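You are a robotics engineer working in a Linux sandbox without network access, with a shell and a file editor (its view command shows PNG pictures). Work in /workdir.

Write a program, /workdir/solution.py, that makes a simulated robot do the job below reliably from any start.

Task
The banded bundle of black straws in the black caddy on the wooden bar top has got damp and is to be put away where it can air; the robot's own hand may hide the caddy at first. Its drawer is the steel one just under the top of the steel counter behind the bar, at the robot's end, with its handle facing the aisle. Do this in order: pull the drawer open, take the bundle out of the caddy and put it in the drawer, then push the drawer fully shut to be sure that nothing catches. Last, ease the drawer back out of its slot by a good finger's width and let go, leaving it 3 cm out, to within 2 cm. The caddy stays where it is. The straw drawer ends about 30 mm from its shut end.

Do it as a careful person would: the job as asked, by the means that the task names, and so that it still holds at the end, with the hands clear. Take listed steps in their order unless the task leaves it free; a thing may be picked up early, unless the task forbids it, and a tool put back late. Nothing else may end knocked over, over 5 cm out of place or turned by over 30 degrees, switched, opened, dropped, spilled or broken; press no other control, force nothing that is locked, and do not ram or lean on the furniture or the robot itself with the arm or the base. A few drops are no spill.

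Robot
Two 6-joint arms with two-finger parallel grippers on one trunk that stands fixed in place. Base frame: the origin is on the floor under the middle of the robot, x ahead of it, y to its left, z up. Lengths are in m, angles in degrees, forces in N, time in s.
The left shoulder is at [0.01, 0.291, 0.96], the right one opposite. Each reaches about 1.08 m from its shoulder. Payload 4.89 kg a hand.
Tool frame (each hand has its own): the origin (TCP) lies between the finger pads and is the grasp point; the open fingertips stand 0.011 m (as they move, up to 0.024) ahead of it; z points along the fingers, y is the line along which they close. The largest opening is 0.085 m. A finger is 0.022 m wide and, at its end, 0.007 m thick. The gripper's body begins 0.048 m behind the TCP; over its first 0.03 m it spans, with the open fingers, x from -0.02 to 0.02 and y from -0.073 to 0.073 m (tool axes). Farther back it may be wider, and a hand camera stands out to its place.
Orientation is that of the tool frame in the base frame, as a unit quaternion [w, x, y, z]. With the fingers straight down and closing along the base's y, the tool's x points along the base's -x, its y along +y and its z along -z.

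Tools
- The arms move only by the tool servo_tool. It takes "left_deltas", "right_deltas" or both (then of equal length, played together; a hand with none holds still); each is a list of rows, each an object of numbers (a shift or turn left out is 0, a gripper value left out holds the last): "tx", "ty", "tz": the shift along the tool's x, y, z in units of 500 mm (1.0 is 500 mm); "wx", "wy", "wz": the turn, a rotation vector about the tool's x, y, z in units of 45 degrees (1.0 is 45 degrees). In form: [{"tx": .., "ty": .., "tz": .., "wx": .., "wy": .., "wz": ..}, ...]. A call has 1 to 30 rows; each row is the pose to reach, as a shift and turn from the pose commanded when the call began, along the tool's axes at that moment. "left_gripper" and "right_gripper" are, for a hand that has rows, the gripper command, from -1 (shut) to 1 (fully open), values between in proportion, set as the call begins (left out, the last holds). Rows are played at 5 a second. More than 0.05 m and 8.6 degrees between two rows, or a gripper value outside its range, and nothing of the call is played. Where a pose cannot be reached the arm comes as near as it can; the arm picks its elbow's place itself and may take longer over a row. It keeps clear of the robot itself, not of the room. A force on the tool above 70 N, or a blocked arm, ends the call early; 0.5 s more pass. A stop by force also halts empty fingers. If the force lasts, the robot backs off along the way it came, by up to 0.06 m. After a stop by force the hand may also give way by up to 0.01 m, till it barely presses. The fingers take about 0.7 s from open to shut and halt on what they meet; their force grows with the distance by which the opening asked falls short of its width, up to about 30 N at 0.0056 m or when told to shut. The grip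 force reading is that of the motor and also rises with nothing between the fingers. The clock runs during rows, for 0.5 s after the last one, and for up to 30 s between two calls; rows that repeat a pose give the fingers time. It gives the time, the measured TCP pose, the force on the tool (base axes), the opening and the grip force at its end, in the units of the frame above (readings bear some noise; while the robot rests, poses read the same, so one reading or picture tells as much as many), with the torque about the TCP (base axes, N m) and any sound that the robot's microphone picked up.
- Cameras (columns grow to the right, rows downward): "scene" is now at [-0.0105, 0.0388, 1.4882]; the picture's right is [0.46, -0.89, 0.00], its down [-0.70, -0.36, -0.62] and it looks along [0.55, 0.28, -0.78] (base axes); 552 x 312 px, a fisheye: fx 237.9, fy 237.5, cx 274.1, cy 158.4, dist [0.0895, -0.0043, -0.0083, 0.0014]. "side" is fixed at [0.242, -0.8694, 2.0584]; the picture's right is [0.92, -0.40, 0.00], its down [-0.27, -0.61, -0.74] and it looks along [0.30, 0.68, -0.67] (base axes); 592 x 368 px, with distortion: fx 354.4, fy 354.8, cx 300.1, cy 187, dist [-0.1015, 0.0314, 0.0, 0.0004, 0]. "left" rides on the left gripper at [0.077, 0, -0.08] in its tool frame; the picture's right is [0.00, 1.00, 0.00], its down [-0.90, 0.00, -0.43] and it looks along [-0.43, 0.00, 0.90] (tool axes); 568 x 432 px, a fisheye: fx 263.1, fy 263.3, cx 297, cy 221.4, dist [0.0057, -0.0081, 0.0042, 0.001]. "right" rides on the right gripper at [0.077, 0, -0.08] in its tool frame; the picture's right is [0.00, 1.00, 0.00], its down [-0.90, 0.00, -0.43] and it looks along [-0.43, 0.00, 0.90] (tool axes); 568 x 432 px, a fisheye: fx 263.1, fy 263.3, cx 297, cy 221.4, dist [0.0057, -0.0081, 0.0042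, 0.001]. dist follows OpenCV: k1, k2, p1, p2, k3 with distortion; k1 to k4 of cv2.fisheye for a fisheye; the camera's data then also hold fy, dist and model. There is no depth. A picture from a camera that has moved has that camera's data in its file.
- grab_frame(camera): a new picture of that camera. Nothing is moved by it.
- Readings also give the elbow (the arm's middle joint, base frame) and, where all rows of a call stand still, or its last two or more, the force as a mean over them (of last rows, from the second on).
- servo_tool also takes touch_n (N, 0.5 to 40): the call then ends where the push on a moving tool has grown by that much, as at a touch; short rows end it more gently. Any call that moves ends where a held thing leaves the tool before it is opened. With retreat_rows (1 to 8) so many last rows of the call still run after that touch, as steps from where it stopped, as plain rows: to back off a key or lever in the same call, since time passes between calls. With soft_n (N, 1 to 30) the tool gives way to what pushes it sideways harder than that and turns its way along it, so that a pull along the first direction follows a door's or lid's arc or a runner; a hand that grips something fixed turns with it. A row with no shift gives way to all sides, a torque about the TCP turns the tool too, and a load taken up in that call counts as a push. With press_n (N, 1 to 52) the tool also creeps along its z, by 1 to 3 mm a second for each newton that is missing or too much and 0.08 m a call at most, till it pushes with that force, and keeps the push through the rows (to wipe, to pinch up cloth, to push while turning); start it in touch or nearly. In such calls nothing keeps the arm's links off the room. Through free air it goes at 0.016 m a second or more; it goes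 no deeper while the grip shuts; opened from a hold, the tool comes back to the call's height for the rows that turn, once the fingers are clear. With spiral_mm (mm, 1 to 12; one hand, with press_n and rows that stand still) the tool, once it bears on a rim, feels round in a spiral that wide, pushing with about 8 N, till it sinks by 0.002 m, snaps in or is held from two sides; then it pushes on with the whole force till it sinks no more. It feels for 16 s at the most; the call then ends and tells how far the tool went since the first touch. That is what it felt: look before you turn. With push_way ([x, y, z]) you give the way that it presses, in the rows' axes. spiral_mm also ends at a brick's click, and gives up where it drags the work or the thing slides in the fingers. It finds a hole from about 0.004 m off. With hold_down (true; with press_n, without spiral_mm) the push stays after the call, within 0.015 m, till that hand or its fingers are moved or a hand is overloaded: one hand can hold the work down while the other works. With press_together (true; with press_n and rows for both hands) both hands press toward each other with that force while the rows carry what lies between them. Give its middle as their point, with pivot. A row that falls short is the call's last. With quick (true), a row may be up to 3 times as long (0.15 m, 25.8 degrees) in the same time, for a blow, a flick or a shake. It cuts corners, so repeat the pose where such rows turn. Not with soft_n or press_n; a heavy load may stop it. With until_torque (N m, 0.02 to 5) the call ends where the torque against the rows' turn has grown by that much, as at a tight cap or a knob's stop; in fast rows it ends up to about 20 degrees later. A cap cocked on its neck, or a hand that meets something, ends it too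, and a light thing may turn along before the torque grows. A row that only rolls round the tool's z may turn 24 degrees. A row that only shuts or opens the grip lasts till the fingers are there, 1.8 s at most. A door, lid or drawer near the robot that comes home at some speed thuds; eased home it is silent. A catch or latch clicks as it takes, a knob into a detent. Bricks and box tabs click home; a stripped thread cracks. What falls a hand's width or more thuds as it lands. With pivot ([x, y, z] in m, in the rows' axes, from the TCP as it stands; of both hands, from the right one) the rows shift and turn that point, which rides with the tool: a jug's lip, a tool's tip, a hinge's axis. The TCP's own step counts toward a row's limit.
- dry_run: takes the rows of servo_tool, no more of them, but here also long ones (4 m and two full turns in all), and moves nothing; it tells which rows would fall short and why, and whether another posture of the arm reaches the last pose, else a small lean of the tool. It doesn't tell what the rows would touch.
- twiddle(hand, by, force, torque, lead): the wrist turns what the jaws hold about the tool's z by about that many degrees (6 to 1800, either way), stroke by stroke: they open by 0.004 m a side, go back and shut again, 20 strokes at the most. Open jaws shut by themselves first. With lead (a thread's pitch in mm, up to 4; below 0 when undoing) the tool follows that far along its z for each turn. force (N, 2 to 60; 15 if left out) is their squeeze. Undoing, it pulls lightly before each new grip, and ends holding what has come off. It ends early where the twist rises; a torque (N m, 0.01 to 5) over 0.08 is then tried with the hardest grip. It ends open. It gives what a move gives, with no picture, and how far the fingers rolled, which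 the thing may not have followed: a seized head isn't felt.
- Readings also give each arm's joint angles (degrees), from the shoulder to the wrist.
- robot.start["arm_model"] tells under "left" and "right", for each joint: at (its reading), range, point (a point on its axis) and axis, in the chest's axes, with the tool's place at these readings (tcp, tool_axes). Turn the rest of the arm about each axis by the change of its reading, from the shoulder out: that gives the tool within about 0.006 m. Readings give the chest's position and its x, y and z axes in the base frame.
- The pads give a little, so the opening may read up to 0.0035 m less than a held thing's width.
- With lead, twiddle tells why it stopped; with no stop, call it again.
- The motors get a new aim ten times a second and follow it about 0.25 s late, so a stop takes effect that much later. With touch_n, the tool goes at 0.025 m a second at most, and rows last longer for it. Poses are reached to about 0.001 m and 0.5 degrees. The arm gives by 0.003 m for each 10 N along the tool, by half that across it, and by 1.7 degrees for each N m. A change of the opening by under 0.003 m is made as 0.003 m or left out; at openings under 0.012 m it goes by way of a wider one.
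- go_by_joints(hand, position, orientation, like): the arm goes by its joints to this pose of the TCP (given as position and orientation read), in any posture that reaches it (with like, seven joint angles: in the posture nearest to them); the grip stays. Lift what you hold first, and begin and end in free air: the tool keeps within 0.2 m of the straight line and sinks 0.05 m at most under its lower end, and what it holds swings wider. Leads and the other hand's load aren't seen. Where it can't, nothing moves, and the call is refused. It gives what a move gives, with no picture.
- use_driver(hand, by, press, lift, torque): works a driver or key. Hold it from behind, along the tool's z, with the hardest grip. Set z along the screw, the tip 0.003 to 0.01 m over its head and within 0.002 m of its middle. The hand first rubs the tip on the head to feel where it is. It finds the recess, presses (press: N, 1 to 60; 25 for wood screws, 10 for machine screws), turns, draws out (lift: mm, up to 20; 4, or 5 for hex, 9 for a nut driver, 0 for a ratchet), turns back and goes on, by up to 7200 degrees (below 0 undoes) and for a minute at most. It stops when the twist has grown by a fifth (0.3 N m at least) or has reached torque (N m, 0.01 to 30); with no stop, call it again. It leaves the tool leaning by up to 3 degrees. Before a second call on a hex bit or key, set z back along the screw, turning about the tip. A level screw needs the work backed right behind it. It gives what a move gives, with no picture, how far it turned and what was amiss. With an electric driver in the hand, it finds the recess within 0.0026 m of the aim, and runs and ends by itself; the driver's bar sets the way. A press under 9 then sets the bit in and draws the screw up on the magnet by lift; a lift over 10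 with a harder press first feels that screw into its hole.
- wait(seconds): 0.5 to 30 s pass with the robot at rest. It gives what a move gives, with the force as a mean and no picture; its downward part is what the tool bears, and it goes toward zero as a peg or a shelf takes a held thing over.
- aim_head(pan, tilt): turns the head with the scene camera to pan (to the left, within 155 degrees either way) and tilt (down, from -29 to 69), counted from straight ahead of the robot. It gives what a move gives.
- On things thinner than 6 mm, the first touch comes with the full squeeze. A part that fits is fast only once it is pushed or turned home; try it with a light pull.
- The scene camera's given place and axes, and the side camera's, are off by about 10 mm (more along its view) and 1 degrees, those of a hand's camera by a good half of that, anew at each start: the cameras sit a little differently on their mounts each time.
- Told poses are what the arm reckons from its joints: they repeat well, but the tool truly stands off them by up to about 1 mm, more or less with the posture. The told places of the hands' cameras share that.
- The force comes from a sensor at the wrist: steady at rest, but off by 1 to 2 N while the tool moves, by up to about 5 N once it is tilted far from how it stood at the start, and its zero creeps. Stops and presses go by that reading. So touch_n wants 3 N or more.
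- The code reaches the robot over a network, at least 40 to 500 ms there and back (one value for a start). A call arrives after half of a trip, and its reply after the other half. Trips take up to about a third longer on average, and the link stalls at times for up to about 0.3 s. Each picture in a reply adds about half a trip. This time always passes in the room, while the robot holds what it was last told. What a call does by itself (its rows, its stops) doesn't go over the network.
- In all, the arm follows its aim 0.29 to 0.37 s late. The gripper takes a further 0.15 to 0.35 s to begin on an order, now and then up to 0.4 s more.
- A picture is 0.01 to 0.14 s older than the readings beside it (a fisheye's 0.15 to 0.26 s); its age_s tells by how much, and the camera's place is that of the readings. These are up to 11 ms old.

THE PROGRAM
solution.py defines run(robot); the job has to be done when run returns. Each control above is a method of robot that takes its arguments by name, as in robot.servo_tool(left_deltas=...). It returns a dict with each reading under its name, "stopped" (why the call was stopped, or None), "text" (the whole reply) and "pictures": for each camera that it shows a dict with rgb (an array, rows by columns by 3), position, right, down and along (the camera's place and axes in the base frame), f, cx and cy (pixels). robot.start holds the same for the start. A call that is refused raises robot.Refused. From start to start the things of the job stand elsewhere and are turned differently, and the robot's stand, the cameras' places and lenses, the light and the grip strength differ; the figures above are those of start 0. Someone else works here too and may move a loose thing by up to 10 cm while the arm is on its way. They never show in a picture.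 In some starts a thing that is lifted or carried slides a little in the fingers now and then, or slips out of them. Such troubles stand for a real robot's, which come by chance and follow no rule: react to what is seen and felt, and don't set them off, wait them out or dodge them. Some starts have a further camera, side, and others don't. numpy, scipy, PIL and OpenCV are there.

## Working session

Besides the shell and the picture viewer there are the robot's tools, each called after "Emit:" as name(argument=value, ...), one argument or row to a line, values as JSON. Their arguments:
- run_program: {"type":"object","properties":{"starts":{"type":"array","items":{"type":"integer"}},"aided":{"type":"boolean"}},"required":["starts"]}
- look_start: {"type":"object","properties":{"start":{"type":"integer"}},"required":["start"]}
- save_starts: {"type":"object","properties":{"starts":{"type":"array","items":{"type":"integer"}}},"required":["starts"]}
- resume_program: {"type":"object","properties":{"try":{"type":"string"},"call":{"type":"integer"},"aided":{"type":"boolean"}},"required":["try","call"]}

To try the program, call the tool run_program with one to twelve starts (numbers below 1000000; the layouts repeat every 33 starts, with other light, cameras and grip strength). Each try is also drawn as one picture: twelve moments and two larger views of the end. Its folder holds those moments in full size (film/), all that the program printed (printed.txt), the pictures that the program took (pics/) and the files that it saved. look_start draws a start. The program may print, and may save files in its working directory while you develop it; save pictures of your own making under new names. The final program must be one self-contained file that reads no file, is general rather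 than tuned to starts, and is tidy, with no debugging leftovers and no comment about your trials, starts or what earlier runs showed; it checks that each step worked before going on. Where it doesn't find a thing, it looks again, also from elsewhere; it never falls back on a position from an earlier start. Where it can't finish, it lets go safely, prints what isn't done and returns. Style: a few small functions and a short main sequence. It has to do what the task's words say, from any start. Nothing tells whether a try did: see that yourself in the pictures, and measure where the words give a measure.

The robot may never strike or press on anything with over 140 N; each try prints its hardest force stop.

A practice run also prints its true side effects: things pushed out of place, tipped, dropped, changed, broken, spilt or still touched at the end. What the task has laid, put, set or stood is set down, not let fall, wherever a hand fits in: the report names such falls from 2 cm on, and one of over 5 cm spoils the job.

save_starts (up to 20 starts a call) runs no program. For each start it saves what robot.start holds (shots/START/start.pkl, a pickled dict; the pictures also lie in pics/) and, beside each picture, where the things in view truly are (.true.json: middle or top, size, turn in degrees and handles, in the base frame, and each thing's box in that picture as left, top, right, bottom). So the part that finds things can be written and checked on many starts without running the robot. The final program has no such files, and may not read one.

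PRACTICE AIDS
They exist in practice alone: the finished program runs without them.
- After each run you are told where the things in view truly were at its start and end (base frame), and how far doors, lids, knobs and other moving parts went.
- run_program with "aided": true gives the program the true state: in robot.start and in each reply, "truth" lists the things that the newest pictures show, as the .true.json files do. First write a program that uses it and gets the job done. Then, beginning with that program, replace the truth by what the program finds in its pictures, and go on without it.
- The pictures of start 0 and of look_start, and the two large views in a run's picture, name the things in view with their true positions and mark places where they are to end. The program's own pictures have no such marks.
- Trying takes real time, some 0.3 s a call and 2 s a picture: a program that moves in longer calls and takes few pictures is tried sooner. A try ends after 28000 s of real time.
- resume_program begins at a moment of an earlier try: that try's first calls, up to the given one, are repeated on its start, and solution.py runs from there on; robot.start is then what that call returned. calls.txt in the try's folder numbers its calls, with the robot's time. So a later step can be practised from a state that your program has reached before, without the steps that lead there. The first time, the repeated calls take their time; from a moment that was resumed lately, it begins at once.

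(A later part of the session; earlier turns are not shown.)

```bash
cd /workdir/runs && cat 010_start11/log.txt | cut -c1-260; for s in 12 13 14; do grep -E "^#|STOP|HEARD" 010_start$s/log.txt | cut -c1-260; echo; done
```

```text
1 R t=3 11  p=[0.5807, -0.4193, 1.2003] op=0.0851 gf=0.0 F=[-0.3, 2.1, 0.4] q=[-30.8, 6.2, 0.0, 77.5, 60.4, 56.7, -38.1] B=[0.889, 0.545, 1.209] tilt=0 yaw=-179.0 dr=0.0  
2 look right
3 R t=5 7  p=[0.6797, -0.4499, 0.9792] op=0.0851 gf=0.1 F=[0.0, 3.1, 1.3] q=[-33.5, 33.2, 0.0, 80.7, 63.7, 40.9, -57.7] B=[0.889, 0.545, 1.209] tilt=0 yaw=-179.0 dr=0.0  
4 look right
# far [ 0.6238 -0.115   0.7722  0.    ] [0.9592 0.9671]
5 R t=9 8  p=[0.6593, -0.2593, 0.8108] op=0.0851 gf=0.0 F=[-0.4, 3.3, 0.5] q=[-19.8, 43.6, 0.0, 100.1, 92.5, 24.4, -54.0] B=[0.889, 0.545, 1.209] tilt=0 yaw=-179.0 dr=0.0  
6 look right
7 R t=11 5  p=[0.6593, -0.1866, 0.8431] op=0.0851 gf=0.0 F=[-0.2, 1.7, 0.8] q=[-6.9, 32.3, 0.0, 106.1, 131.8, 45.4, -9.5] B=[0.889, 0.545, 1.209] tilt=0 yaw=-179.0 dr=0.0  
8 look right
# near [ 0.6275 -0.115   0.7738  4.    ] [0.9501 0.963 ]
9 R t=14 5 {g: 0.038} p=[0.659, -0.1862, 0.8434] op=0.0384 gf=0.0 F=[-0.3, 2.1, 0.6] q=[-6.9, 32.3, 0.0, 106.2, 131.9, 45.4, -9.5] B=[0.889, 0.545, 1.209] tilt=0 yaw=-179.0 dr=0.0  
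10 R t=15 4  p=[0.6293, -0.1392, 0.7905] op=0.0384 gf=0.1 F=[-0.6, 2.3, 0.7] q=[-5.0, 39.8, 0.0, 108.6, 135.4, 36.1, -16.1] B=[0.889, 0.545, 1.209] tilt=0 yaw=-179.0 dr=0.0  
11 R t=18 2 {touch_n: 5} p=[0.6276, -0.1114, 0.7695] op=0.038 gf=0.2 F=[-0.6, 1.7, 0.1] q=[-2.3, 43.3, 0.0, 108.2, 142.2, 35.6, -11.5] B=[0.889, 0.545, 1.209] tilt=0 yaw=-179.0 dr=-0.0 STOP in row 2 (right hand): the force on the tool changed by as much as was
12 R t=19 1  p=[0.6273, -0.1143, 0.7735] op=0.0384 gf=0.0 F=[-0.5, 3.3, 0.4] q=[-2.6, 42.7, 0.0, 108.3, 141.5, 35.6, -11.9] B=[0.889, 0.545, 1.209] tilt=0 yaw=-179.0 dr=-0.0  
13 R t=21 5 {soft_n: 3, g: 0.0} p=[0.627, -0.113, 0.7762] op=0.0097 gf=25.0 F=[-0.7, 3.8, 3.0] q=[-2.5, 42.5, 0.0, 108.4, 141.4, 35.3, -9.9] B=[0.889, 0.545, 1.209] tilt=0 yaw=-179.0 dr=0.0004  
14 R t=24 8  p=[0.6271, -0.1418, 0.7762] op=0.0097 gf=24.6 F=[-6.1, 6.3, 5.9] q=[-5.4, 41.5, 0.0, 108.9, 136.8, 35.8, -14.8] B=[0.889, 0.545, 1.209] tilt=0 yaw=-179.0 dr=0.0292  
15 R t=29 22 {soft_n: 6} p=[0.6271, -0.4651, 0.7765] op=0.0097 gf=24.7 F=[4.5, 5.9, -3.6] q=[-36.0, 41.0, 0.0, 99.7, 99.8, 47.9, -52.4] B=[0.889, 0.545, 1.209] tilt=0 yaw=-179.0 dr=0.3522  
16 L t=32 13  p=[0.5073, -0.1427, 1.1196] op=0.0851 gf=0.1 F=[0.1, -0.2, -0.1] q=[40.8, 30.5, 0.0, 54.3, 84.7, 90.2, 21.0] B=[0.889, 0.545, 1.209] tilt=0 yaw=-179.0 dr=0.3532  
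17 look left
18 L t=35 10  p=[0.4572, 0.0878, 1.3493] op=0.0851 gf=0.0 F=[1.0, -1.5, -0.3] q=[32.0, -6.8, 0.0, 77.0, 96.6, 104.9, 28.3] B=[0.889, 0.545, 1.209] tilt=0 yaw=-179.0 dr=0.3533  
19 L t=39 14  p=[0.4754, 0.5264, 1.482] op=0.0851 gf=0.0 F=[1.6, -2.8, 0.2] q=[-53.6, -22.1, 0.0, 72.9, 81.8, 55.6, -43.6] B=[0.889, 0.545, 1.209] tilt=0 yaw=-179.0 dr=0.3533  
20 look left
# caddy0 [0.9128 0.5711 1.1575 0.0163] [0.8505]
# caddy1 [0.9191 0.5673 1.1575 3.7663] [0.7556]
21 L t=42 10  p=[0.7686, 0.608, 1.3684] op=0.0851 gf=0.0 F=[2.0, -3.9, 0.5] q=[-38.4, 12.4, 0.0, 67.6, 120.3, 48.9, -37.8] B=[0.889, 0.545, 1.209] tilt=0 yaw=-179.0 dr=0.3533  
22 look left
23 L t=46 9  p=[0.8154, 0.4831, 1.3032] op=0.0851 gf=0.1 F=[1.1, -1.9, -1.4] q=[-5.1, 20.1, 0.0, 80.8, 169.4, 122.4, 12.0] B=[0.889, 0.545, 1.209] tilt=0 yaw=-179.0 dr=0.3534  
24 look left
25 L t=49 6  p=[0.794, 0.556, 1.2939] op=0.0851 gf=0.0 F=[1.7, -3.9, -0.7] q=[-28.2, 12.7, 0.0, 94.3, 181.0, 67.4, -6.1] B=[0.889, 0.545, 1.209] tilt=0 yaw=-179.0 dr=0.3534  
26 look left
# caddy2 [ 0.9151  0.5603  1.1575 -6.2337] [0.6554 0.2623 0.5212]
# rod [ 0.8911  0.5458  1.257  -0.0375  0.0625] [0.5189 0.8282 0.7822]
27 L t=51 1  p=[0.8144, 0.539, 1.2773] op=0.0851 gf=0.0 F=[2.0, -4.6, -0.4] q=[-25.4, 15.5, 0.0, 92.9, 182.1, 70.3, -5.9] B=[0.889, 0.545, 1.209] tilt=0 yaw=-179.0 dr=0.3534  
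28 L t=53 5  p=[0.8853, 0.5453, 1.2589] op=0.0851 gf=0.1 F=[1.9, -3.6, -0.7] q=[-23.2, 25.9, 0.0, 81.5, 181.8, 71.7, -4.8] B=[0.889, 0.545, 1.209] tilt=0 yaw=-179.0 dr=0.3534  
29 look left
30 L t=55 5 {g: 0.0471} p=[0.8855, 0.5453, 1.2589] op=0.0471 gf=0.0 F=[1.3, -4.2, -0.7] q=[-23.2, 25.9, 0.0, 81.5, 181.9, 71.7, -4.8] B=[0.889, 0.545, 1.209] tilt=0 yaw=-179.0 dr=0.3534  
31 L t=57 5 {g: 0.0421} p=[0.8856, 0.5453, 1.2588] op=0.0424 gf=0.0 F=[1.0, -4.0, -0.7] q=[-23.2, 26.0, 0.0, 81.5, 181.9, 71.7, -4.8] B=[0.889, 0.545, 1.209] tilt=0 yaw=-179.0 dr=0.3534  
32 L t=59 5 {g: 0.0465} p=[0.8857, 0.5453, 1.2587] op=0.0464 gf=0.1 F=[1.5, -4.0, -0.8] q=[-23.2, 26.0, 0.0, 81.5, 181.9, 71.8, -4.8] B=[0.889, 0.545, 1.209] tilt=0 yaw=-179.0 dr=0.3534  
33 L t=62 5 {g: 0.0415} p=[0.8848, 0.545, 1.2587] op=0.0412 gf=0.0 F=[1.9, -4.0, -0.8] q=[-23.2, 25.9, 0.0, 81.7, 181.9, 71.7, -4.8] B=[0.889, 0.545, 1.209] tilt=0 yaw=-179.0 dr=0.3534  
34 L t=64 5 {g: 0.0453} p=[0.8849, 0.545, 1.2586] op=0.0452 gf=0.1 F=[2.1, -3.7, -0.7] q=[-23.2, 25.9, 0.0, 81.6, 181.9, 71.7, -4.8] B=[0.889, 0.545, 1.209] tilt=0 yaw=-179.0 dr=0.3534  
35 L t=66 5 {g: 0.0403} p=[0.8851, 0.545, 1.2585] op=0.0405 gf=0.0 F=[2.4, -3.9, -0.8] q=[-23.2, 25.9, 0.0, 81.6, 181.9, 71.7, -4.8] B=[0.889, 0.545, 1.209] tilt=0 yaw=-179.0 dr=0.3534  
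36 L t=68 5 {g: 0.0446} p=[0.8853, 0.5451, 1.2592] op=0.0445 gf=0.2 F=[1.8, -4.1, -0.9] q=[-23.2, 25.9, 0.0, 81.5, 181.8, 71.7, -4.8] B=[0.889, 0.545, 1.209] tilt=0 yaw=-179.0 dr=0.3534  
37 L t=70 5 {g: 0.0396} p=[0.8854, 0.5451, 1.2591] op=0.0391 gf=0.1 F=[1.6, -3.8, -0.7] q=[-23.2, 25.9, 0.0, 81.5, 181.8, 71.7, -4.8] B=[0.889, 0.545, 1.209] tilt=0 yaw=-179.0 dr=0.3534  
38 L t=72 5 {g: 0.0432} p=[0.8855, 0.5451, 1.259] op=0.0431 gf=0.0 F=[1.5, -3.8, -0.6] q=[-23.2, 25.9, 0.0, 81.5, 181.8, 71.7, -4.8] B=[0.889, 0.545, 1.209] tilt=0 yaw=-179.0 dr=0.3534  
39 L t=74 5 {g: 0.0382} p=[0.8856, 0.545, 1.259] op=0.0391 gf=1.7 F=[1.7, -4.1, -0.5] q=[-23.1, 25.9, 0.0, 81.5, 181.8, 71.7, -4.8] B=[0.889, 0.545, 1.209] tilt=0 yaw=-179.0 dr=0.3534  
40 L t=76 5 {g: 0.0441} p=[0.8857, 0.545, 1.259] op=0.0441 gf=0.2 F=[1.5, -4.0, -1.0] q=[-23.1, 26.0, 0.0, 81.4, 181.8, 71.7, -4.8] B=[0.889, 0.545, 1.209] tilt=0 yaw=-179.0 dr=0.3534  
41 L t=78 5 {g: 0.0389} p=[0.8848, 0.5448, 1.2588] op=0.0391 gf=0.9 F=[1.6, -3.8, -1.3] q=[-23.2, 25.8, 0.0, 81.6, 181.8, 71.7, -4.8] B=[0.889, 0.545, 1.209] tilt=0 yaw=-179.0 dr=0.3534  
42 L t=80 5 {g: 0.0358} p=[0.8849, 0.5448, 1.2589] op=0.0388 gf=7.4 F=[1.4, -3.7, -0.7] q=[-23.2, 25.9, 0.0, 81.6, 181.8, 71.7, -4.8] B=[0.889, 0.545, 1.209] tilt=0 yaw=-179.0 dr=0.3534  
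43 L t=83 10  p=[0.8854, 0.5451, 1.409] op=0.0388 gf=6.9 F=[1.8, -4.2, -1.4] q=[-23.0, 23.3, 0.0, 63.0, 160.6, 72.3, -4.7] B=[0.889, 0.546, 1.359] tilt=0 yaw=-178.0 dr=0.3534  
44 look left
45 L t=87 15  p=[0.627, 0.2173, 1.358] op=0.0388 gf=6.9 F=[1.9, -4.2, -0.3] q=[5.1, -9.3, 0.0, 104.3, 165.3, 85.9, -1.9] B=[0.627, 0.218, 1.308] tilt=5 yaw=167.0 dr=0.3535  
46 L t=90 12  p=[0.5742, 0.1058, 1.061] op=0.0388 gf=7.3 F=[0.5, -1.5, 0.4] q=[19.8, 6.1, 0.0, 102.8, 128.4, 93.1, -51.1] B=[0.566, 0.149, 1.038] tilt=66 yaw=137.0 dr=0.3535  
47 L t=97 24  p=[0.5682, -0.1579, 0.9604] op=0.0388 gf=6.5 F=[0.4, -0.6, 0.3] q=[41.8, 35.8, 0.0, 73.6, 120.9, 100.1, -139.0] B=[0.618, -0.158, 0.956] tilt=89 yaw=-82.0 dr=0.3535  
48 look left
49 L t=100 10  p=[0.5665, -0.1578, 0.7808] op=0.0384 gf=5.9 F=[0.7, -0.9, 0.8] q=[41.9, 47.9, 0.0, 81.7, 141.1, 100.0, -139.4] B=[0.616, -0.158, 0.775] tilt=88 yaw=-81.0 dr=0.3535  
50 L t=102 2 {touch_n: 4} p=[0.5671, -0.1578, 0.7451] op=0.0384 gf=5.8 F=[0.8, -1.5, 1.0] q=[41.8, 51.2, 0.0, 81.8, 144.4, 100.0, -139.4] B=[0.617, -0.158, 0.74] tilt=89 yaw=-84.0 dr=0.3535 STOP in row 2 (left hand): the force on the tool changed by as much as
51 L t=105 5 {g: 0.056} p=[0.5671, -0.1578, 0.7451] op=0.0564 gf=0.0 F=[0.8, -0.9, 0.6] q=[41.9, 51.2, 0.0, 81.7, 144.4, 100.0, -139.4] B=[0.617, -0.161, 0.738] tilt=89 yaw=-89.0 dr=0.3535  
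52 L t=107 8  p=[0.5673, -0.1573, 0.9952] op=0.0564 gf=0.1 F=[0.6, -1.0, -0.1] q=[41.8, 34.3, 0.0, 70.9, 116.6, 100.0, -139.5] B=[0.617, -0.161, 0.738] tilt=89 yaw=-89.0 dr=0.3535  
53 look left
54 R t=114 30 {touch_n: 15} p=[0.6268, -0.319, 0.7765] op=0.0097 gf=25.4 F=[3.0, -0.6, -4.6] q=[-23.5, 38.3, 0.0, 109.4, 117.0, 40.3, -38.0] B=[0.617, -0.014, 0.738] tilt=89 yaw=-89.0 dr=0.206  
55 R t=121 30 {touch_n: 15} p=[0.6269, -0.1676, 0.7763] op=0.0097 gf=25.1 F=[1.9, -0.3, -3.4] q=[-8.4, 40.7, 0.0, 112.3, 140.9, 34.8, -14.9] B=[0.617, 0.138, 0.738] tilt=89 yaw=-89.0 dr=0.0543  
56 R t=123 7 {touch_n: 15} p=[0.6269, -0.1327, 0.7765] op=0.0097 gf=24.5 F=[0.5, 0.1, -3.8] q=[-4.8, 42.0, 0.0, 111.6, 146.5, 34.4, -8.6] B=[0.617, 0.173, 0.738] tilt=89 yaw=-89.0 dr=0.0195  
57 R t=130 30 {touch_n: 20} p=[0.6268, -0.1133, 0.7767] op=0.0097 gf=24.1 F=[0.1, 0.4, -4.0] q=[-2.8, 42.8, 0.0, 111.0, 149.6, 34.4, -5.1] B=[0.617, 0.192, 0.738] tilt=89 yaw=-89.0 dr=-0.0 STOP in row 29 (right hand): the force on the tool changed by as much a
58 R t=133 11  p=[0.6268, -0.141, 0.7767] op=0.0097 gf=24.2 F=[-0.1, 6.5, -3.6] q=[-5.6, 41.6, 0.0, 111.7, 144.7, 34.6, -10.4] B=[0.617, 0.164, 0.738] tilt=89 yaw=-89.0 dr=0.0279  
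59 R t=136 5 {g: 0.03} p=[0.6268, -0.1411, 0.7767] op=0.0304 gf=0.1 F=[-0.2, 3.4, 0.9] q=[-5.6, 41.6, 0.0, 111.7, 144.8, 34.6, -10.4] B=[0.617, 0.164, 0.738] tilt=89 yaw=-89.0 dr=0.0279  
60 R t=138 4  p=[0.626, -0.2092, 0.8232] op=0.0304 gf=0.1 F=[0.0, 2.8, 0.9] q=[-12.6, 33.5, 0.0, 112.6, 128.6, 36.1, -21.3] B=[0.617, 0.164, 0.738] tilt=89 yaw=-89.0 dr=0.0279  
61 R t=139 3  p=[0.673, -0.2871, 0.8122] op=0.0304 gf=0.2 F=[-0.6, 3.0, 0.8] q=[-21.2, 46.6, 0.0, 91.6, 80.4, 29.2, -61.2] B=[0.617, 0.164, 0.738] tilt=89 yaw=-89.0 dr=0.0279  
62 look right
63 R t=141 5  p=[0.6677, -0.2127, 0.8447] op=0.03 gf=0.1 F=[-0.7, 1.9, 0.8] q=[-9.1, 33.2, 0.0, 102.0, 122.1, 46.4, -18.5] B=[0.617, 0.164, 0.738] tilt=89 yaw=-89.0 dr=0.0279  
64 look right
# near [ 0.6288 -0.1412  0.773   3.    ] [0.9624 0.9689]
# out 0.026250355164007026
# far [ 0.6237 -0.115   0.7735  0.    ] [0.9512 0.964 ]
# near [ 0.6275 -0.1135  0.772   0.    ] [0.9616 0.9811]
11 R t=17 2 {touch_n: 5} p=[0.6277, -0.1109, 0.7694] op=0.0379 gf=0.0 F=[-1.7, -2.0, -0.3] q=[-2.3, 43.5, 0.0, 110.6, 150.7, 35.4, -4.3] B=[0.921, 0.478, 1.209] tilt=0 yaw=-179.0 dr=-0.0 STOP in row 2 (right hand): the force on the tool changed by as much as w
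# caddy0 [ 0.9382  0.4988  1.1575 -0.0814] [0.852]
# caddy1 [ 0.9507  0.4976  1.1575 -3.8314] [0.7707]
# caddy2 [ 0.9467  0.4976  1.1575 -1.3314] [0.6048 0.3301 0.33  ]
# rod [ 0.9227  0.4771  1.257   0.025  -0.05  ] [0.5517 0.7975 0.7798]
50 L t=95 2 {touch_n: 4} p=[0.5662, -0.1586, 0.7458] op=0.0379 gf=3.8 F=[-0.6, -0.2, 1.0] q=[41.9, 51.1, 0.0, 81.9, 144.4, 99.8, -139.1] B=[0.614, -0.159, 0.741] tilt=89 yaw=84.0 dr=0.3539 STOP in row 2 (left hand): the force on the tool changed by as much as 
57 R t=121 30 {touch_n: 20} p=[0.6267, -0.1113, 0.7752] op=0.0096 gf=33.5 F=[-6.4, -3.2, -2.8] q=[-2.3, 42.6, 0.0, 110.8, 149.7, 35.6, -4.5] B=[0.614, 0.198, 0.738] tilt=89 yaw=88.0 dr=-0.0 STOP in row 29 (right hand): the force on the tool changed by as much 
# near [ 0.6287 -0.1427  0.7712  2.    ] [0.9611 0.9613]
# out 0.029248224181686995

# far [ 0.6687 -0.06    0.7748  0.    ] [0.9643 0.9646]
# near [ 0.6775 -0.0585  0.7762  0.    ] [0.9365 0.9817]
11 R t=20 2 {touch_n: 5} p=[0.6774, -0.0608, 0.777] op=0.0384 gf=0.0 F=[-3.3, 0.8, 2.6] q=[2.5, 48.2, 0.0, 99.7, 151.1, 35.1, 4.1] B=[0.938, 0.484, 1.209] tilt=0 yaw=-179.0 dr=-0.0 STOP in row 2 (right hand): the force on the tool changed by as much as was ask
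# caddy0 [ 0.9397  0.5108  1.1575 -0.0325] [0.7972]
# caddy1 [ 0.9522  0.5095  1.1575 -3.7825] [0.7275]
# caddy2 [ 0.9622  0.5075  1.1575 -1.2825] [0.6622 0.3106 0.4689]
# rod [ 0.9422  0.486   1.257  -0.1625 -0.0125] [0.5467 0.8266 0.7382]
50 L t=107 2 {touch_n: 4} p=[0.6175, -0.1103, 0.7434] op=0.0388 gf=9.8 F=[1.2, 0.1, 1.2] q=[36.3, 51.2, 0.0, 82.3, 145.4, 98.8, -144.5] B=[0.67, -0.111, 0.741] tilt=90 yaw=78.0 dr=0.3523 STOP in row 2 (left hand): the force on the tool changed by as much as wa
57 R t=135 30 {touch_n: 20} p=[0.677, -0.0655, 0.7784] op=0.0096 gf=42.8 F=[-6.5, -2.1, 2.9] q=[2.1, 47.9, 0.0, 100.1, 150.7, 35.0, 3.1] B=[0.669, 0.247, 0.738] tilt=89 yaw=89.0 dr=-0.0 STOP in row 27 (right hand): the force on the tool changed by as much as w
# near [ 0.6787 -0.0855  0.7748  0.    ] [0.9507 0.9746]
# out 0.02699929065984672

# far [ 0.53  -0.015  0.776  0.   ] [0.8804 0.9521]
# near [ 0.5238 -0.0075  0.7767 -1.    ] [0.9567 0.9508]
11 R t=17 2 {touch_n: 5} p=[0.5233, -0.0109, 0.7787] op=0.0384 gf=0.1 F=[0.8, -0.9, -0.6] q=[9.2, 42.9, 0.0, 122.0, 178.8, 36.1, 17.2] B=[0.965, 0.578, 1.209] tilt=0 yaw=-179.0 dr=-0.0 STOP in row 2 (right hand): the force on the tool changed by as much as was
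# caddy0 [ 0.9666  0.6078  1.1575 -0.065 ] [0.8586]
# caddy1 [ 0.9791  0.6078  1.1575 -0.065 ] [0.7734]
# caddy2 [0.9981 0.6018 1.1575 2.435 ] [0.643  0.3027 0.3795]
# rod [0.9636 0.5808 1.257  0.0125 0.075 ] [0.6347 0.7052 0.7967]
50 L t=99 2 {touch_n: 4} p=[0.4638, -0.0607, 0.747] op=0.0381 gf=4.9 F=[-0.1, 0.2, 0.3] q=[41.4, 38.6, 0.0, 109.0, 159.0, 99.7, -139.8] B=[0.512, -0.06, 0.741] tilt=89 yaw=-87.0 dr=0.3525 STOP in row 2 (left hand): the force on the tool changed by as much as w
57 R t=125 30 {touch_n: 20} p=[0.5231, -0.0161, 0.7789] op=0.0096 gf=23.8 F=[0.7, -1.4, 0.1] q=[8.5, 42.3, 0.0, 122.2, 176.3, 35.6, 14.1] B=[0.512, 0.289, 0.738] tilt=89 yaw=-89.0 dr=-0.0 STOP in row 28 (right hand): the force on the tool changed by as much as
# near [ 0.5237 -0.0352  0.7767 -1.    ] [0.9585 0.9558]
# out 0.027750001449440138
```

View /workdir/runs/010_start11/film.png

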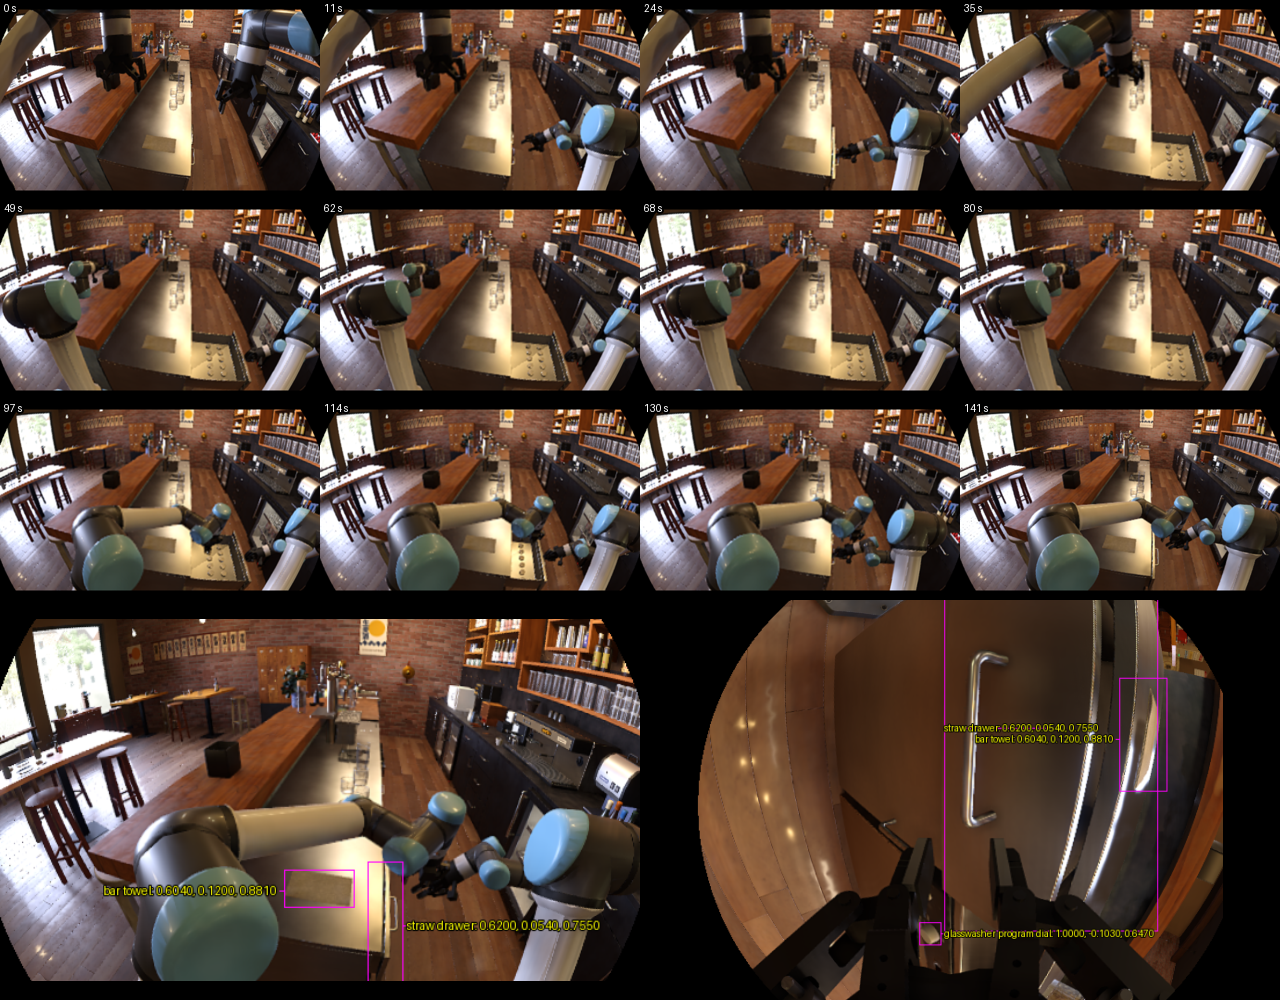

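Emit:
run_program(
  starts=[15,16,17,18,19,33,34,35,36,37,38,42],
  aided=true,
)

```text
start 15: the program ran to its end; ended at 142 s after 64 calls; force stops 0; side effects: none; picture: runs/011_start15/film.png
truly, at the start (base frame, m): straw drawer middle [0.67, 0.082, 0.755], slid to 0.0 (shut 0.0, open 0.36); banded straw bundle middle [0.939, 0.576, 1.209], turned -179.0 degrees
truly, at the end (base frame, m): straw drawer middle [0.67, 0.055, 0.755], slid to 0.0275 (shut 0.0, open 0.36); banded straw bundle middle [0.669, 0.167, 0.738], turned -89.0 degrees; tea light middle [0.701, 0.003, 0.727], turned -178.0 degrees; tea light middle [0.76, 0.001, 0.727], turned -180.0 degrees; tea light middle [0.64, 0.001, 0.727], turned -176.0 degrees; tea light middle [0.82, 0.003, 0.727], turned -176.0 degrees; tea light middle [0.58, 0.003, 0.727], turned 172.0 degrees; bar towel middle [0.654, 0.12, 0.881], its own corners [[0.711, 0.221, 0.881], [0.708, 0.22, 0.883], [0.707, 0.021, 0.883], [0.709, 0.02, 0.881]], 55% lying open; tea light middle [0.521, 0.003, 0.727], turned 179.0 degrees; tea light middle [0.7, 0.092, 0.727], turned -178.0 degrees; tea light middle [0.76, 0.091, 0.727], turned -173.0 degrees; tea light middle [0.64, 0.092, 0.727], turned -177.0 degrees; glasswasher power button middle [0.95, -0.094, 0.641], slid to -0.0 (shut 0.0, open 0.002); tea light middle [0.82, 0.092, 0.727], turned 179.0 degrees; tea light middle [0.581, 0.093, 0.727], turned -177.0 degrees; tea light middle [0.52, 0.092, 0.727], turned -180.0 degrees
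truly, parts that move: straw drawer slides from 0 (shut) to 360 (open) mm: 0 at the start, 0 to 352.5 on the way, 27.5 at the end; glasswasher program dial turns from 0 (shut) to 240 (open) degrees: 0 at the start, 0 to 0 on the way, 0 at the end; glasswasher power button slides from 0 (shut) to 2 (open) mm: -0 at the start, -0 to -0 on the way, -0 at the end; cleaning cupboard door turns from 0 (shut) to 100 (open) degrees: 0 at the start, 0 to 0 on the way, 0 at the end

start 16: the program ran to its end; ended at 135 s after 64 calls; force stops 0; side effects: none; picture: runs/011_start16/film.png
truly, at the start (base frame, m): straw drawer middle [0.72, 0.132, 0.755], slid to 0.0 (shut 0.0, open 0.36); banded straw bundle middle [0.922, 0.528, 1.209], turned -179.0 degrees
truly, at the end (base frame, m): straw drawer middle [0.72, 0.103, 0.755], slid to 0.029 (shut 0.0, open 0.36); banded straw bundle middle [0.715, 0.204, 0.738], turned -89.0 degrees; tea light middle [0.751, 0.051, 0.727], turned -178.0 degrees; tea light middle [0.81, 0.05, 0.727], turned -180.0 degrees; tea light middle [0.69, 0.05, 0.727], turned -176.0 degrees; tea light middle [0.87, 0.051, 0.727], turned -176.0 degrees; tea light middle [0.631, 0.051, 0.727], turned 172.0 degrees; bar towel middle [0.704, 0.17, 0.881], its own corners [[0.761, 0.271, 0.881], [0.758, 0.27, 0.883], [0.757, 0.071, 0.883], [0.759, 0.07, 0.881]], 55% lying open; tea light middle [0.571, 0.051, 0.727], turned 179.0 degrees; tea light middle [0.75, 0.14, 0.727], turned -178.0 degrees; tea light middle [0.81, 0.14, 0.727], turned -173.0 degrees; tea light middle [0.69, 0.14, 0.727], turned -177.0 degrees; tea light middle [0.87, 0.141, 0.727], turned 179.0 degrees; tea light middle [0.631, 0.141, 0.727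], turned -177.0 degrees; tea light middle [0.57, 0.141, 0.727], turned -180.0 degrees; glasswasher program dial middle [1.1, -0.053, 0.647], turned to 0.0 degrees (shut 0.0, open 240.0)
truly, parts that move: straw drawer slides from 0 (shut) to 360 (open) mm: 0 at the start, 0 to 351.6 on the way, 29 at the end; glasswasher program dial turns from 0 (shut) to 240 (open) degrees: 0 at the start, 0 to 0 on the way, 0 at the end; glasswasher power button slides from 0 (shut) to 2 (open) mm: -0 at the start, -0 to -0 on the way, -0 at the end; cleaning cupboard door turns from 0 (shut) to 100 (open) degrees: 0 at the start, 0 to 0 on the way, 0 at the end

start 17: the program ran to its end; ended at 163 s after 70 calls; force stops 0; side effects: none; picture: runs/011_start17/film.png
truly, at the start (base frame, m): straw drawer middle [0.57, 0.132, 0.755], slid to 0.0 (shut 0.0, open 0.36); banded straw bundle middle [0.839, 0.696, 1.209], turned -179.0 degrees
truly, at the end (base frame, m): straw drawer middle [0.57, 0.104, 0.755], slid to 0.0286 (shut 0.0, open 0.36); banded straw bundle middle [0.561, 0.211, 0.738], turned -89.0 degrees; tea light middle [0.601, 0.052, 0.727], turned -178.0 degrees; tea light middle [0.66, 0.05, 0.727], turned -180.0 degrees; tea light middle [0.54, 0.05, 0.727], turned -176.0 degrees; tea light middle [0.72, 0.052, 0.727], turned -176.0 degrees; tea light middle [0.481, 0.052, 0.727], turned 172.0 degrees; tea light middle [0.421, 0.052, 0.727], turned 179.0 degrees; bar towel middle [0.554, 0.17, 0.881], its own corners [[0.611, 0.271, 0.881], [0.608, 0.27, 0.883], [0.607, 0.071, 0.883], [0.609, 0.07, 0.881]], 55% lying open; tea light middle [0.6, 0.141, 0.727], turned -178.0 degrees; tea light middle [0.66, 0.14,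 0.727], turned -173.0 degrees; tea light middle [0.54, 0.141, 0.727], turned -177.0 degrees; tea light middle [0.72, 0.141, 0.727], turned 179.0 degrees; tea light middle [0.481, 0.142, 0.727], turned -177.0 degrees; tea light middle [0.42, 0.141, 0.727], turned -180.0 degrees; glasswasher program dial middle [0.95, -0.053, 0.647], turned to 0.0 degrees (shut 0.0, open 240.0)
truly, parts that move: straw drawer slides from 0 (shut) to 360 (open) mm: 0 at the start, 0 to 353 on the way, 28.6 at the end; glasswasher program dial turns from 0 (shut) to 240 (open) degrees: 0 at the start, 0 to 0 on the way, 0 at the end; glasswasher power button slides from 0 (shut) to 2 (open) mm: -0 at the start, -0 to -0 on the way, -0 at the end; cleaning cupboard door turns from 0 (shut) to 100 (open) degrees: 0 at the start, 0 to 0 on the way, 0 at the end

start 18: the program ran to its end; ended at 130 s after 64 calls; force stops 0; side effects: none; picture: runs/011_start18/film.png
truly, at the start (base frame, m): straw drawer middle [0.72, 0.082, 0.755], slid to 0.0 (shut 0.0, open 0.36); banded straw bundle middle [0.884, 0.478, 1.209], turned -179.0 degrees
truly, at the end (base frame, m): straw drawer middle [0.72, 0.054, 0.755], slid to 0.0279 (shut 0.0, open 0.36); banded straw bundle middle [0.703, 0.168, 0.738], turned 88.0 degrees; tea light middle [0.751, 0.002, 0.727], turned -178.0 degrees; tea light middle [0.69, 0.001, 0.727], turned -176.0 degrees; tea light middle [0.81, 0.001, 0.727], turned -180.0 degrees; tea light middle [0.63, 0.002, 0.727], turned 172.0 degrees; tea light middle [0.87, 0.002, 0.727], turned -176.0 degrees; tea light middle [0.571, 0.002, 0.727], turned 179.0 degrees; bar towel middle [0.704, 0.12, 0.881], its own corners [[0.761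, 0.221, 0.881], [0.758, 0.22, 0.883], [0.757, 0.021, 0.883], [0.759, 0.02, 0.881]], 55% lying open; tea light middle [0.75, 0.091, 0.727], turned -178.0 degrees; tea light middle [0.81, 0.091, 0.727], turned -173.0 degrees; tea light middle [0.69, 0.091, 0.727], turned -177.0 degrees; tea light middle [0.87, 0.092, 0.727], turned 179.0 degrees; tea light middle [0.631, 0.092, 0.727], turned -177.0 degrees; tea light middle [0.57, 0.092, 0.727], turned -180.0 degrees; glasswasher program dial middle [1.1, -0.103, 0.647], turned to 0.0 degrees (shut 0.0, open 240.0)
truly, parts that move: straw drawer slides from 0 (shut) to 360 (open) mm: 0 at the start, 0 to 353.3 on the way, 27.9 at the end; glasswasher program dial turns from 0 (shut) to 240 (open) degrees: 0 at the start, 0 to 0 on the way, 0 at the end; glasswasher power button slides from 0 (shut) to 2 (open) mm: -0 at the start, -0 to -0 on the way, -0 at the end; cleaning cupboard door turns from 0 (shut) to 100 (open) degrees: 0 at the start, 0 to 0 on the way, 0 at the end

start 19: the program ran to its end; ended at 127 s after 64 calls; force stops 0; side effects: none; picture: runs/011_start19/film.png
truly, at the start (base frame, m): straw drawer middle [0.67, 0.032, 0.755], slid to 0.0 (shut 0.0, open 0.36); banded straw bundle middle [0.815, 0.428, 1.209], turned -179.0 degrees
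truly, at the end (base frame, m): straw drawer middle [0.67, 0.004, 0.755], slid to 0.028 (shut 0.0, open 0.36); banded straw bundle middle [0.661, 0.12, 0.738], turned 89.0 degrees; tea light middle [0.701, -0.048, 0.727], turned -178.0 degrees; tea light middle [0.76, -0.049, 0.727], turned -180.0 degrees; tea light middle [0.64, -0.049, 0.727], turned -176.0 degrees; tea light middle [0.82, -0.048, 0.727], turned -176.0 degrees; tea light middle [0.58, -0.048, 0.727], turned 172.0 degrees; bar towel middle [0.654, 0.07, 0.881], its own corners [[0.711, 0.171, 0.881], [0.708, 0.17, 0.883], [0.707, -0.029, 0.883], [0.709, -0.03, 0.881]], 55% lying open; tea light middle [0.521, -0.048, 0.727], turned 179.0 degrees; tea light middle [0.7, 0.041, 0.727], turned -178.0 degrees; tea light middle [0.76, 0.041, 0.727], turned -173.0 degrees; tea light middle [0.64, 0.041, 0.727], turned -177.0 degrees; tea light middle [0.82, 0.042, 0.727], turned 179.0 degrees; tea light middle [0.58, 0.042, 0.727], turned -177.0 degrees; tea light middle [0.52, 0.042, 0.727], turned -180.0 degrees; glasswasher program dial middle [1.05, -0.153, 0.647], turned to 0.0 degrees (shut 0.0, open 240.0)
truly, parts that move: straw drawer slides from 0 (shut) to 360 (open) mm: 0 at the start, 0 to 352.6 on the way, 28 at the end; glasswasher program dial turns from 0 (shut) to 240 (open) degrees: 0 at the start, 0 to 0 on the way, 0 at the end; glasswasher power button slides from 0 (shut) to 2 (open) mm: -0 at the start, -0 to -0 on the way, -0 at the end; cleaning cupboard door turns from 0 (shut) to 100 (open) degrees: 0 at the start, 0 to 0 on the way, 0 at the end

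start 33: the program ran to its end; ended at 189 s after 86 calls; force stops 0; side effects: none; picture: runs/011_start33/film.png
truly, at the start (base frame, m): straw drawer middle [0.67, 0.133, 0.755], slid to 0.0 (shut 0.0, open 0.36); banded straw bundle middle [1.0, 0.529, 1.209], turned -179.0 degrees
truly, at the end (base frame, m): straw drawer middle [0.67, 0.104, 0.755], slid to 0.029 (shut 0.0, open 0.36); banded straw bundle middle [0.666, 0.203, 0.738], turned -88.0 degrees; tea light middle [0.701, 0.051, 0.727], turned -178.0 degrees; tea light middle [0.76, 0.05, 0.727], turned -180.0 degrees; tea light middle [0.64, 0.05, 0.727], turned -176.0 degrees; tea light middle [0.82, 0.052, 0.727], turned -176.0 degrees; tea light middle [0.58, 0.051, 0.727], turned 173.0 degrees; tea light middle [0.521, 0.051, 0.727], turned 179.0 degrees; bar towel middle [0.654, 0.17, 0.881], its own corners [[0.711, 0.271, 0.881], [0.708, 0.271, 0.883], [0.707, 0.071, 0.883], [0.709, 0.071, 0.881]], 55% lying open; tea light middle [0.7, 0.14, 0.727], turned -178.0 degrees; tea light middle [0.76, 0.14, 0.727], turned -173.0 degrees; tea light middle [0.64, 0.141, 0.727], turned -177.0 degrees; tea light middle [0.82, 0.141, 0.727], turned 179.0 degrees; tea light middle [0.58, 0.142, 0.727], turned -177.0 degrees; tea light middle [0.52, 0.141, 0.727], turned -180.0 degrees; glasswasher program dial middle [1.05, -0.052, 0.647], turned to 0.0 degrees (shut 0.0, open 240.0)
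truly, parts that move: straw drawer slides from 0 (shut) to 360 (open) mm: 0 at the start, 0 to 351.6 on the way, 29 at the end; glasswasher program dial turns from 0 (shut) to 240 (open) degrees: 0 at the start, 0 to 0 on the way, 0 at the end; glasswasher power button slides from 0 (shut) to 2 (open) mm: -0 at the start, -0 to -0 on the way, -0 at the end; cleaning cupboard door turns from 0 (shut) to 100 (open) degrees: 0 at the start, 0 to 0 on the way, 0 at the end

start 34: the program ran to its end; ended at 137 s after 66 calls; force stops 0; side effects: none; picture: runs/011_start34/film.png
truly, at the start (base frame, m): straw drawer middle [0.57, 0.232, 0.755], slid to 0.0 (shut 0.0, open 0.36); banded straw bundle middle [0.674, 0.628, 1.209], turned -179.0 degrees
truly, at the end (base frame, m): straw drawer middle [0.57, 0.203, 0.755], slid to 0.029 (shut 0.0, open 0.36); banded straw bundle middle [0.558, 0.311, 0.738], turned -89.0 degrees; tea light middle [0.601, 0.151, 0.727], turned -178.0 degrees; tea light middle [0.66, 0.15, 0.727], turned -180.0 degrees; tea light middle [0.54, 0.15, 0.727], turned -176.0 degrees; tea light middle [0.72, 0.151, 0.727], turned -176.0 degrees; tea light middle [0.481, 0.151, 0.727], turned 172.0 degrees; tea light middle [0.421, 0.151, 0.727], turned 179.0 degrees; bar towel middle [0.554, 0.27, 0.881], its own corners [[0.611, 0.371, 0.881], [0.608, 0.37, 0.883], [0.607, 0.171, 0.883], [0.609, 0.17, 0.881]], 55% lying open; tea light middle [0.601, 0.24, 0.727], turned -178.0 degrees; tea light middle [0.66, 0.24, 0.727], turned -173.0 degrees; tea light middle [0.54, 0.24, 0.727], turned -177.0 degrees; tea light middle [0.72, 0.241, 0.727], turned 179.0 degrees; tea light middle [0.481, 0.241, 0.727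], turned -177.0 degrees; tea light middle [0.42, 0.241, 0.727], turned -180.0 degrees; glasswasher program dial middle [0.95, 0.047, 0.647], turned to 0.0 degrees (shut 0.0, open 240.0)
truly, parts that move: straw drawer slides from 0 (shut) to 360 (open) mm: 0 at the start, 0 to 352.6 on the way, 29 at the end; glasswasher program dial turns from 0 (shut) to 240 (open) degrees: 0 at the start, 0 to 0 on the way, 0 at the end; glasswasher power button slides from 0 (shut) to 2 (open) mm: -0 at the start, -0 to -0 on the way, -0 at the end; cleaning cupboard door turns from 0 (shut) to 100 (open) degrees: 0 at the start, 0 to 0 on the way, 0 at the end

start 35: the program ran to its end; ended at 138 s after 64 calls; force stops 0; side effects: none; picture: runs/011_start35/film.png
truly, at the start (base frame, m): straw drawer middle [0.62, 0.082, 0.755], slid to 0.0 (shut 0.0, open 0.36); banded straw bundle middle [1.0, 0.478, 1.209], turned -179.0 degrees
truly, at the end (base frame, m): straw drawer middle [0.62, 0.054, 0.755], slid to 0.0279 (shut 0.0, open 0.36); banded straw bundle middle [0.606, 0.164, 0.738], turned 89.0 degrees; tea light middle [0.651, 0.002, 0.727], turned -178.0 degrees; tea light middle [0.71, 0.001, 0.727], turned -180.0 degrees; tea light middle [0.59, 0.001, 0.727], turned -176.0 degrees; tea light middle [0.77, 0.002, 0.727], turned -176.0 degrees; tea light middle [0.53, 0.002, 0.727], turned 172.0 degrees; tea light middle [0.471, 0.002, 0.727], turned 179.0 degrees; bar towel middle [0.604, 0.12, 0.881], its own corners [[0.661, 0.221, 0.881], [0.658, 0.22, 0.883], [0.657, 0.021, 0.883], [0.659, 0.02, 0.881]], 55% lying open; tea light middle [0.65, 0.091, 0.727], turned -178.0 degrees; tea light middle [0.71, 0.091,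 0.727], turned -173.0 degrees; tea light middle [0.59, 0.091, 0.727], turned -177.0 degrees; tea light middle [0.77, 0.092, 0.727], turned 179.0 degrees; tea light middle [0.531, 0.092, 0.727], turned -177.0 degrees; tea light middle [0.47, 0.092, 0.727], turned -180.0 degrees; glasswasher program dial middle [1.0, -0.103, 0.647], turned to 0.0 degrees (shut 0.0, open 240.0)
truly, parts that move: straw drawer slides from 0 (shut) to 360 (open) mm: 0 at the start, 0 to 352.7 on the way, 27.9 at the end; glasswasher program dial turns from 0 (shut) to 240 (open) degrees: 0 at the start, 0 to 0 on the way, 0 at the end; glasswasher power button slides from 0 (shut) to 2 (open) mm: -0 at the start, -0 to -0 on the way, -0 at the end; cleaning cupboard door turns from 0 (shut) to 100 (open) degrees: 0 at the start, 0 to 0 on the way, 0 at the end

start 36: the program ran to its end; ended at 142 s after 64 calls; force stops 0; side effects: none; picture: runs/011_start36/film.png
truly, at the start (base frame, m): straw drawer middle [0.52, 0.182, 0.755], slid to 0.0 (shut 0.0, open 0.36); banded straw bundle middle [0.647, 0.578, 1.209], turned -179.0 degrees
truly, at the end (base frame, m): straw drawer middle [0.52, 0.153, 0.755], slid to 0.0291 (shut 0.0, open 0.36); banded straw bundle middle [0.51, 0.263, 0.738], turned -89.0 degrees; tea light middle [0.551, 0.101, 0.727], turned -178.0 degrees; tea light middle [0.61, 0.1, 0.727], turned -180.0 degrees; tea light middle [0.49, 0.1, 0.727], turned -176.0 degrees; tea light middle [0.67, 0.101, 0.727], turned -176.0 degrees; tea light middle [0.431, 0.101, 0.727], turned 172.0 degrees; tea light middle [0.371, 0.101, 0.727], turned 179.0 degrees; bar towel middle [0.504, 0.22, 0.881], its own corners [[0.561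, 0.321, 0.881], [0.558, 0.32, 0.883], [0.557, 0.121, 0.883], [0.559, 0.12, 0.881]], 55% lying open; tea light middle [0.55, 0.19, 0.727], turned -178.0 degrees; tea light middle [0.61, 0.19, 0.727], turned -173.0 degrees; tea light middle [0.49, 0.19, 0.727], turned -177.0 degrees; tea light middle [0.67, 0.191, 0.727], turned 179.0 degrees; tea light middle [0.431, 0.191, 0.727], turned -177.0 degrees; tea light middle [0.37, 0.191, 0.727], turned -180.0 degrees; glasswasher program dial middle [0.9, -0.003, 0.647], turned to 0.0 degrees (shut 0.0, open 240.0)
truly, parts that move: straw drawer slides from 0 (shut) to 360 (open) mm: 0 at the start, 0 to 352.1 on the way, 29.1 at the end; glasswasher program dial turns from 0 (shut) to 240 (open) degrees: 0 at the start, 0 to 0 on the way, 0 at the end; glasswasher power button slides from 0 (shut) to 2 (open) mm: -0 at the start, -0 to -0 on the way, -0 at the end; cleaning cupboard door turns from 0 (shut) to 100 (open) degrees: 0 at the start, 0 to 0 on the way, 0 at the end

start 37: the program ran to its end; ended at 168 s after 70 calls; force stops 1, the hardest at 86 N; side effects: straws broken; picture: runs/011_start37/film.png
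truly, at the start (base frame, m): straw drawer middle [0.57, 0.332, 0.755], slid to 0.0 (shut 0.0, open 0.36); banded straw bundle middle [0.839, 0.895, 1.209], turned -179.0 degrees
truly, at the end (base frame, m): straw drawer middle [0.57, 0.305, 0.755], slid to 0.0277 (shut 0.0, open 0.36); banded straw bundle middle [0.559, 0.203, 0.898], turned -86.0 degrees; tea light middle [0.601, 0.252, 0.727], turned -178.0 degrees; tea light middle [0.66, 0.251, 0.727], turned -180.0 degrees; tea light middle [0.54, 0.251, 0.727], turned -176.0 degrees; tea light middle [0.72, 0.253, 0.727], turned -176.0 degrees; tea light middle [0.481, 0.252, 0.727], turned 172.0 degrees; tea light middle [0.421, 0.252, 0.727], turned 179.0 degrees; bar towel middle [0.554, 0.37, 0.881], its own corners [[0.611, 0.471, 0.881], [0.608, 0.47, 0.883], [0.607, 0.271, 0.883], [0.609, 0.27, 0.881]], 55% lying open; tea light middle [0.601, 0.341, 0.727], turned -178.0 degrees; tea light middle [0.66, 0.341, 0.727], turned -173.0 degrees; tea light middle [0.54, 0.342, 0.727], turned -177.0 degrees; tea light middle [0.72, 0.342, 0.727], turned 179.0 degrees; tea light middle [0.481, 0.343, 0.727], turned -177.0 degrees; tea light middle [0.42, 0.342, 0.727], turned -180.0 degrees; glasswasher program dial middle [0.95, 0.147, 0.647], turned to 0.0 degrees (shut 0.0, open 240.0)
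truly, parts that move: straw drawer slides from 0 (shut) to 360 (open) mm: 0 at the start, 0 to 352.8 on the way, 27.7 at the end; glasswasher program dial turns from 0 (shut) to 240 (open) degrees: 0 at the start, 0 to 0 on the way, 0 at the end; glasswasher power button slides from 0 (shut) to 2 (open) mm: -0 at the start, -0 to -0 on the way, -0 at the end; cleaning cupboard door turns from 0 (shut) to 100 (open) degrees: 0 at the start, 0 to 0 on the way, 0 at the end

start 38: the program ran to its end; ended at 134 s after 64 calls; force stops 0; side effects: none; picture: runs/011_start38/film.png
truly, at the start (base frame, m): straw drawer middle [0.67, 0.032, 0.755], slid to 0.0 (shut 0.0, open 0.36); banded straw bundle middle [0.894, 0.428, 1.209], turned -179.0 degrees
truly, at the end (base frame, m): straw drawer middle [0.67, 0.004, 0.755], slid to 0.0282 (shut 0.0, open 0.36); banded straw bundle middle [0.664, 0.118, 0.738], turned 88.0 degrees; tea light middle [0.701, -0.048, 0.727], turned -178.0 degrees; tea light middle [0.76, -0.049, 0.727], turned -180.0 degrees; tea light middle [0.64, -0.049, 0.727], turned -176.0 degrees; tea light middle [0.82, -0.048, 0.727], turned -176.0 degrees; tea light middle [0.58, -0.048, 0.727], turned 172.0 degrees; bar towel middle [0.654, 0.07, 0.881], its own corners [[0.711, 0.171, 0.881], [0.708, 0.17, 0.883], [0.707, -0.029, 0.883], [0.709, -0.03, 0.881]], 55% lying open; tea light middle [0.521, -0.048, 0.727], turned 179.0 degrees; tea light middle [0.7, 0.041, 0.727], turned -178.0 degrees; tea light middle [0.76, 0.041, 0.727], turned -173.0 degrees; tea light middle [0.64, 0.041, 0.727], turned -177.0 degrees; tea light middle [0.82, 0.041, 0.727], turned 179.0 degrees; tea light middle [0.58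, 0.042, 0.727], turned -177.0 degrees; tea light middle [0.52, 0.042, 0.727], turned -180.0 degrees; glasswasher program dial middle [1.05, -0.153, 0.647], turned to 0.0 degrees (shut 0.0, open 240.0)
truly, parts that move: straw drawer slides from 0 (shut) to 360 (open) mm: 0 at the start, 0 to 352.2 on the way, 28.2 at the end; glasswasher program dial turns from 0 (shut) to 240 (open) degrees: 0 at the start, 0 to 0 on the way, 0 at the end; glasswasher power button slides from 0 (shut) to 2 (open) mm: -0 at the start, -0 to -0 on the way, -0 at the end; cleaning cupboard door turns from 0 (shut) to 100 (open) degrees: 0 at the start, 0 to 0 on the way, 0 at the end

start 42: the program ran to its end; ended at 149 s after 64 calls; force stops 0; side effects: none; picture: runs/011_start42/film.png
truly, at the start (base frame, m): straw drawer middle [0.67, 0.032, 0.755], slid to 0.0 (shut 0.0, open 0.36); banded straw bundle middle [0.939, 0.503, 1.209], turned -179.0 degrees
truly, at the end (base frame, m): straw drawer middle [0.67, 0.004, 0.755], slid to 0.0284 (shut 0.0, open 0.36); banded straw bundle middle [0.661, 0.116, 0.738], turned 89.0 degrees; tea light middle [0.701, -0.048, 0.727], turned -178.0 degrees; tea light middle [0.76, -0.05, 0.727], turned -180.0 degrees; tea light middle [0.64, -0.05, 0.727], turned -176.0 degrees; tea light middle [0.82, -0.048, 0.727], turned -176.0 degrees; tea light middle [0.58, -0.048, 0.727], turned 172.0 degrees; tea light middle [0.521, -0.048, 0.727], turned 179.0 degrees; bar towel middle [0.654, 0.07, 0.881], its own corners [[0.711, 0.171, 0.881], [0.708, 0.17, 0.883], [0.707, -0.029, 0.883], [0.709, -0.03, 0.881]], 55% lying open; tea light middle [0.7, 0.041, 0.727], turned -178.0 degrees; tea light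 middle [0.76, 0.041, 0.727], turned -173.0 degrees; tea light middle [0.64, 0.041, 0.727], turned -177.0 degrees; tea light middle [0.82, 0.041, 0.727], turned 179.0 degrees; tea light middle [0.58, 0.042, 0.727], turned -177.0 degrees; tea light middle [0.52, 0.042, 0.727], turned -180.0 degrees; glasswasher program dial middle [1.05, -0.153, 0.647], turned to 0.0 degrees (shut 0.0, open 240.0)
truly, parts that move: straw drawer slides from 0 (shut) to 360 (open) mm: 0 at the start, 0 to 352.5 on the way, 28.4 at the end; glasswasher program dial turns from 0 (shut) to 240 (open) degrees: 0 at the start, 0 to 0 on the way, 0 at the end; glasswasher power button slides from 0 (shut) to 2 (open) mm: -0 at the start, -0 to -0 on the way, -0 at the end; cleaning cupboard door turns from 0 (shut) to 100 (open) degrees: 0 at the start, 0 to 0 on the way, 0 at the end
```

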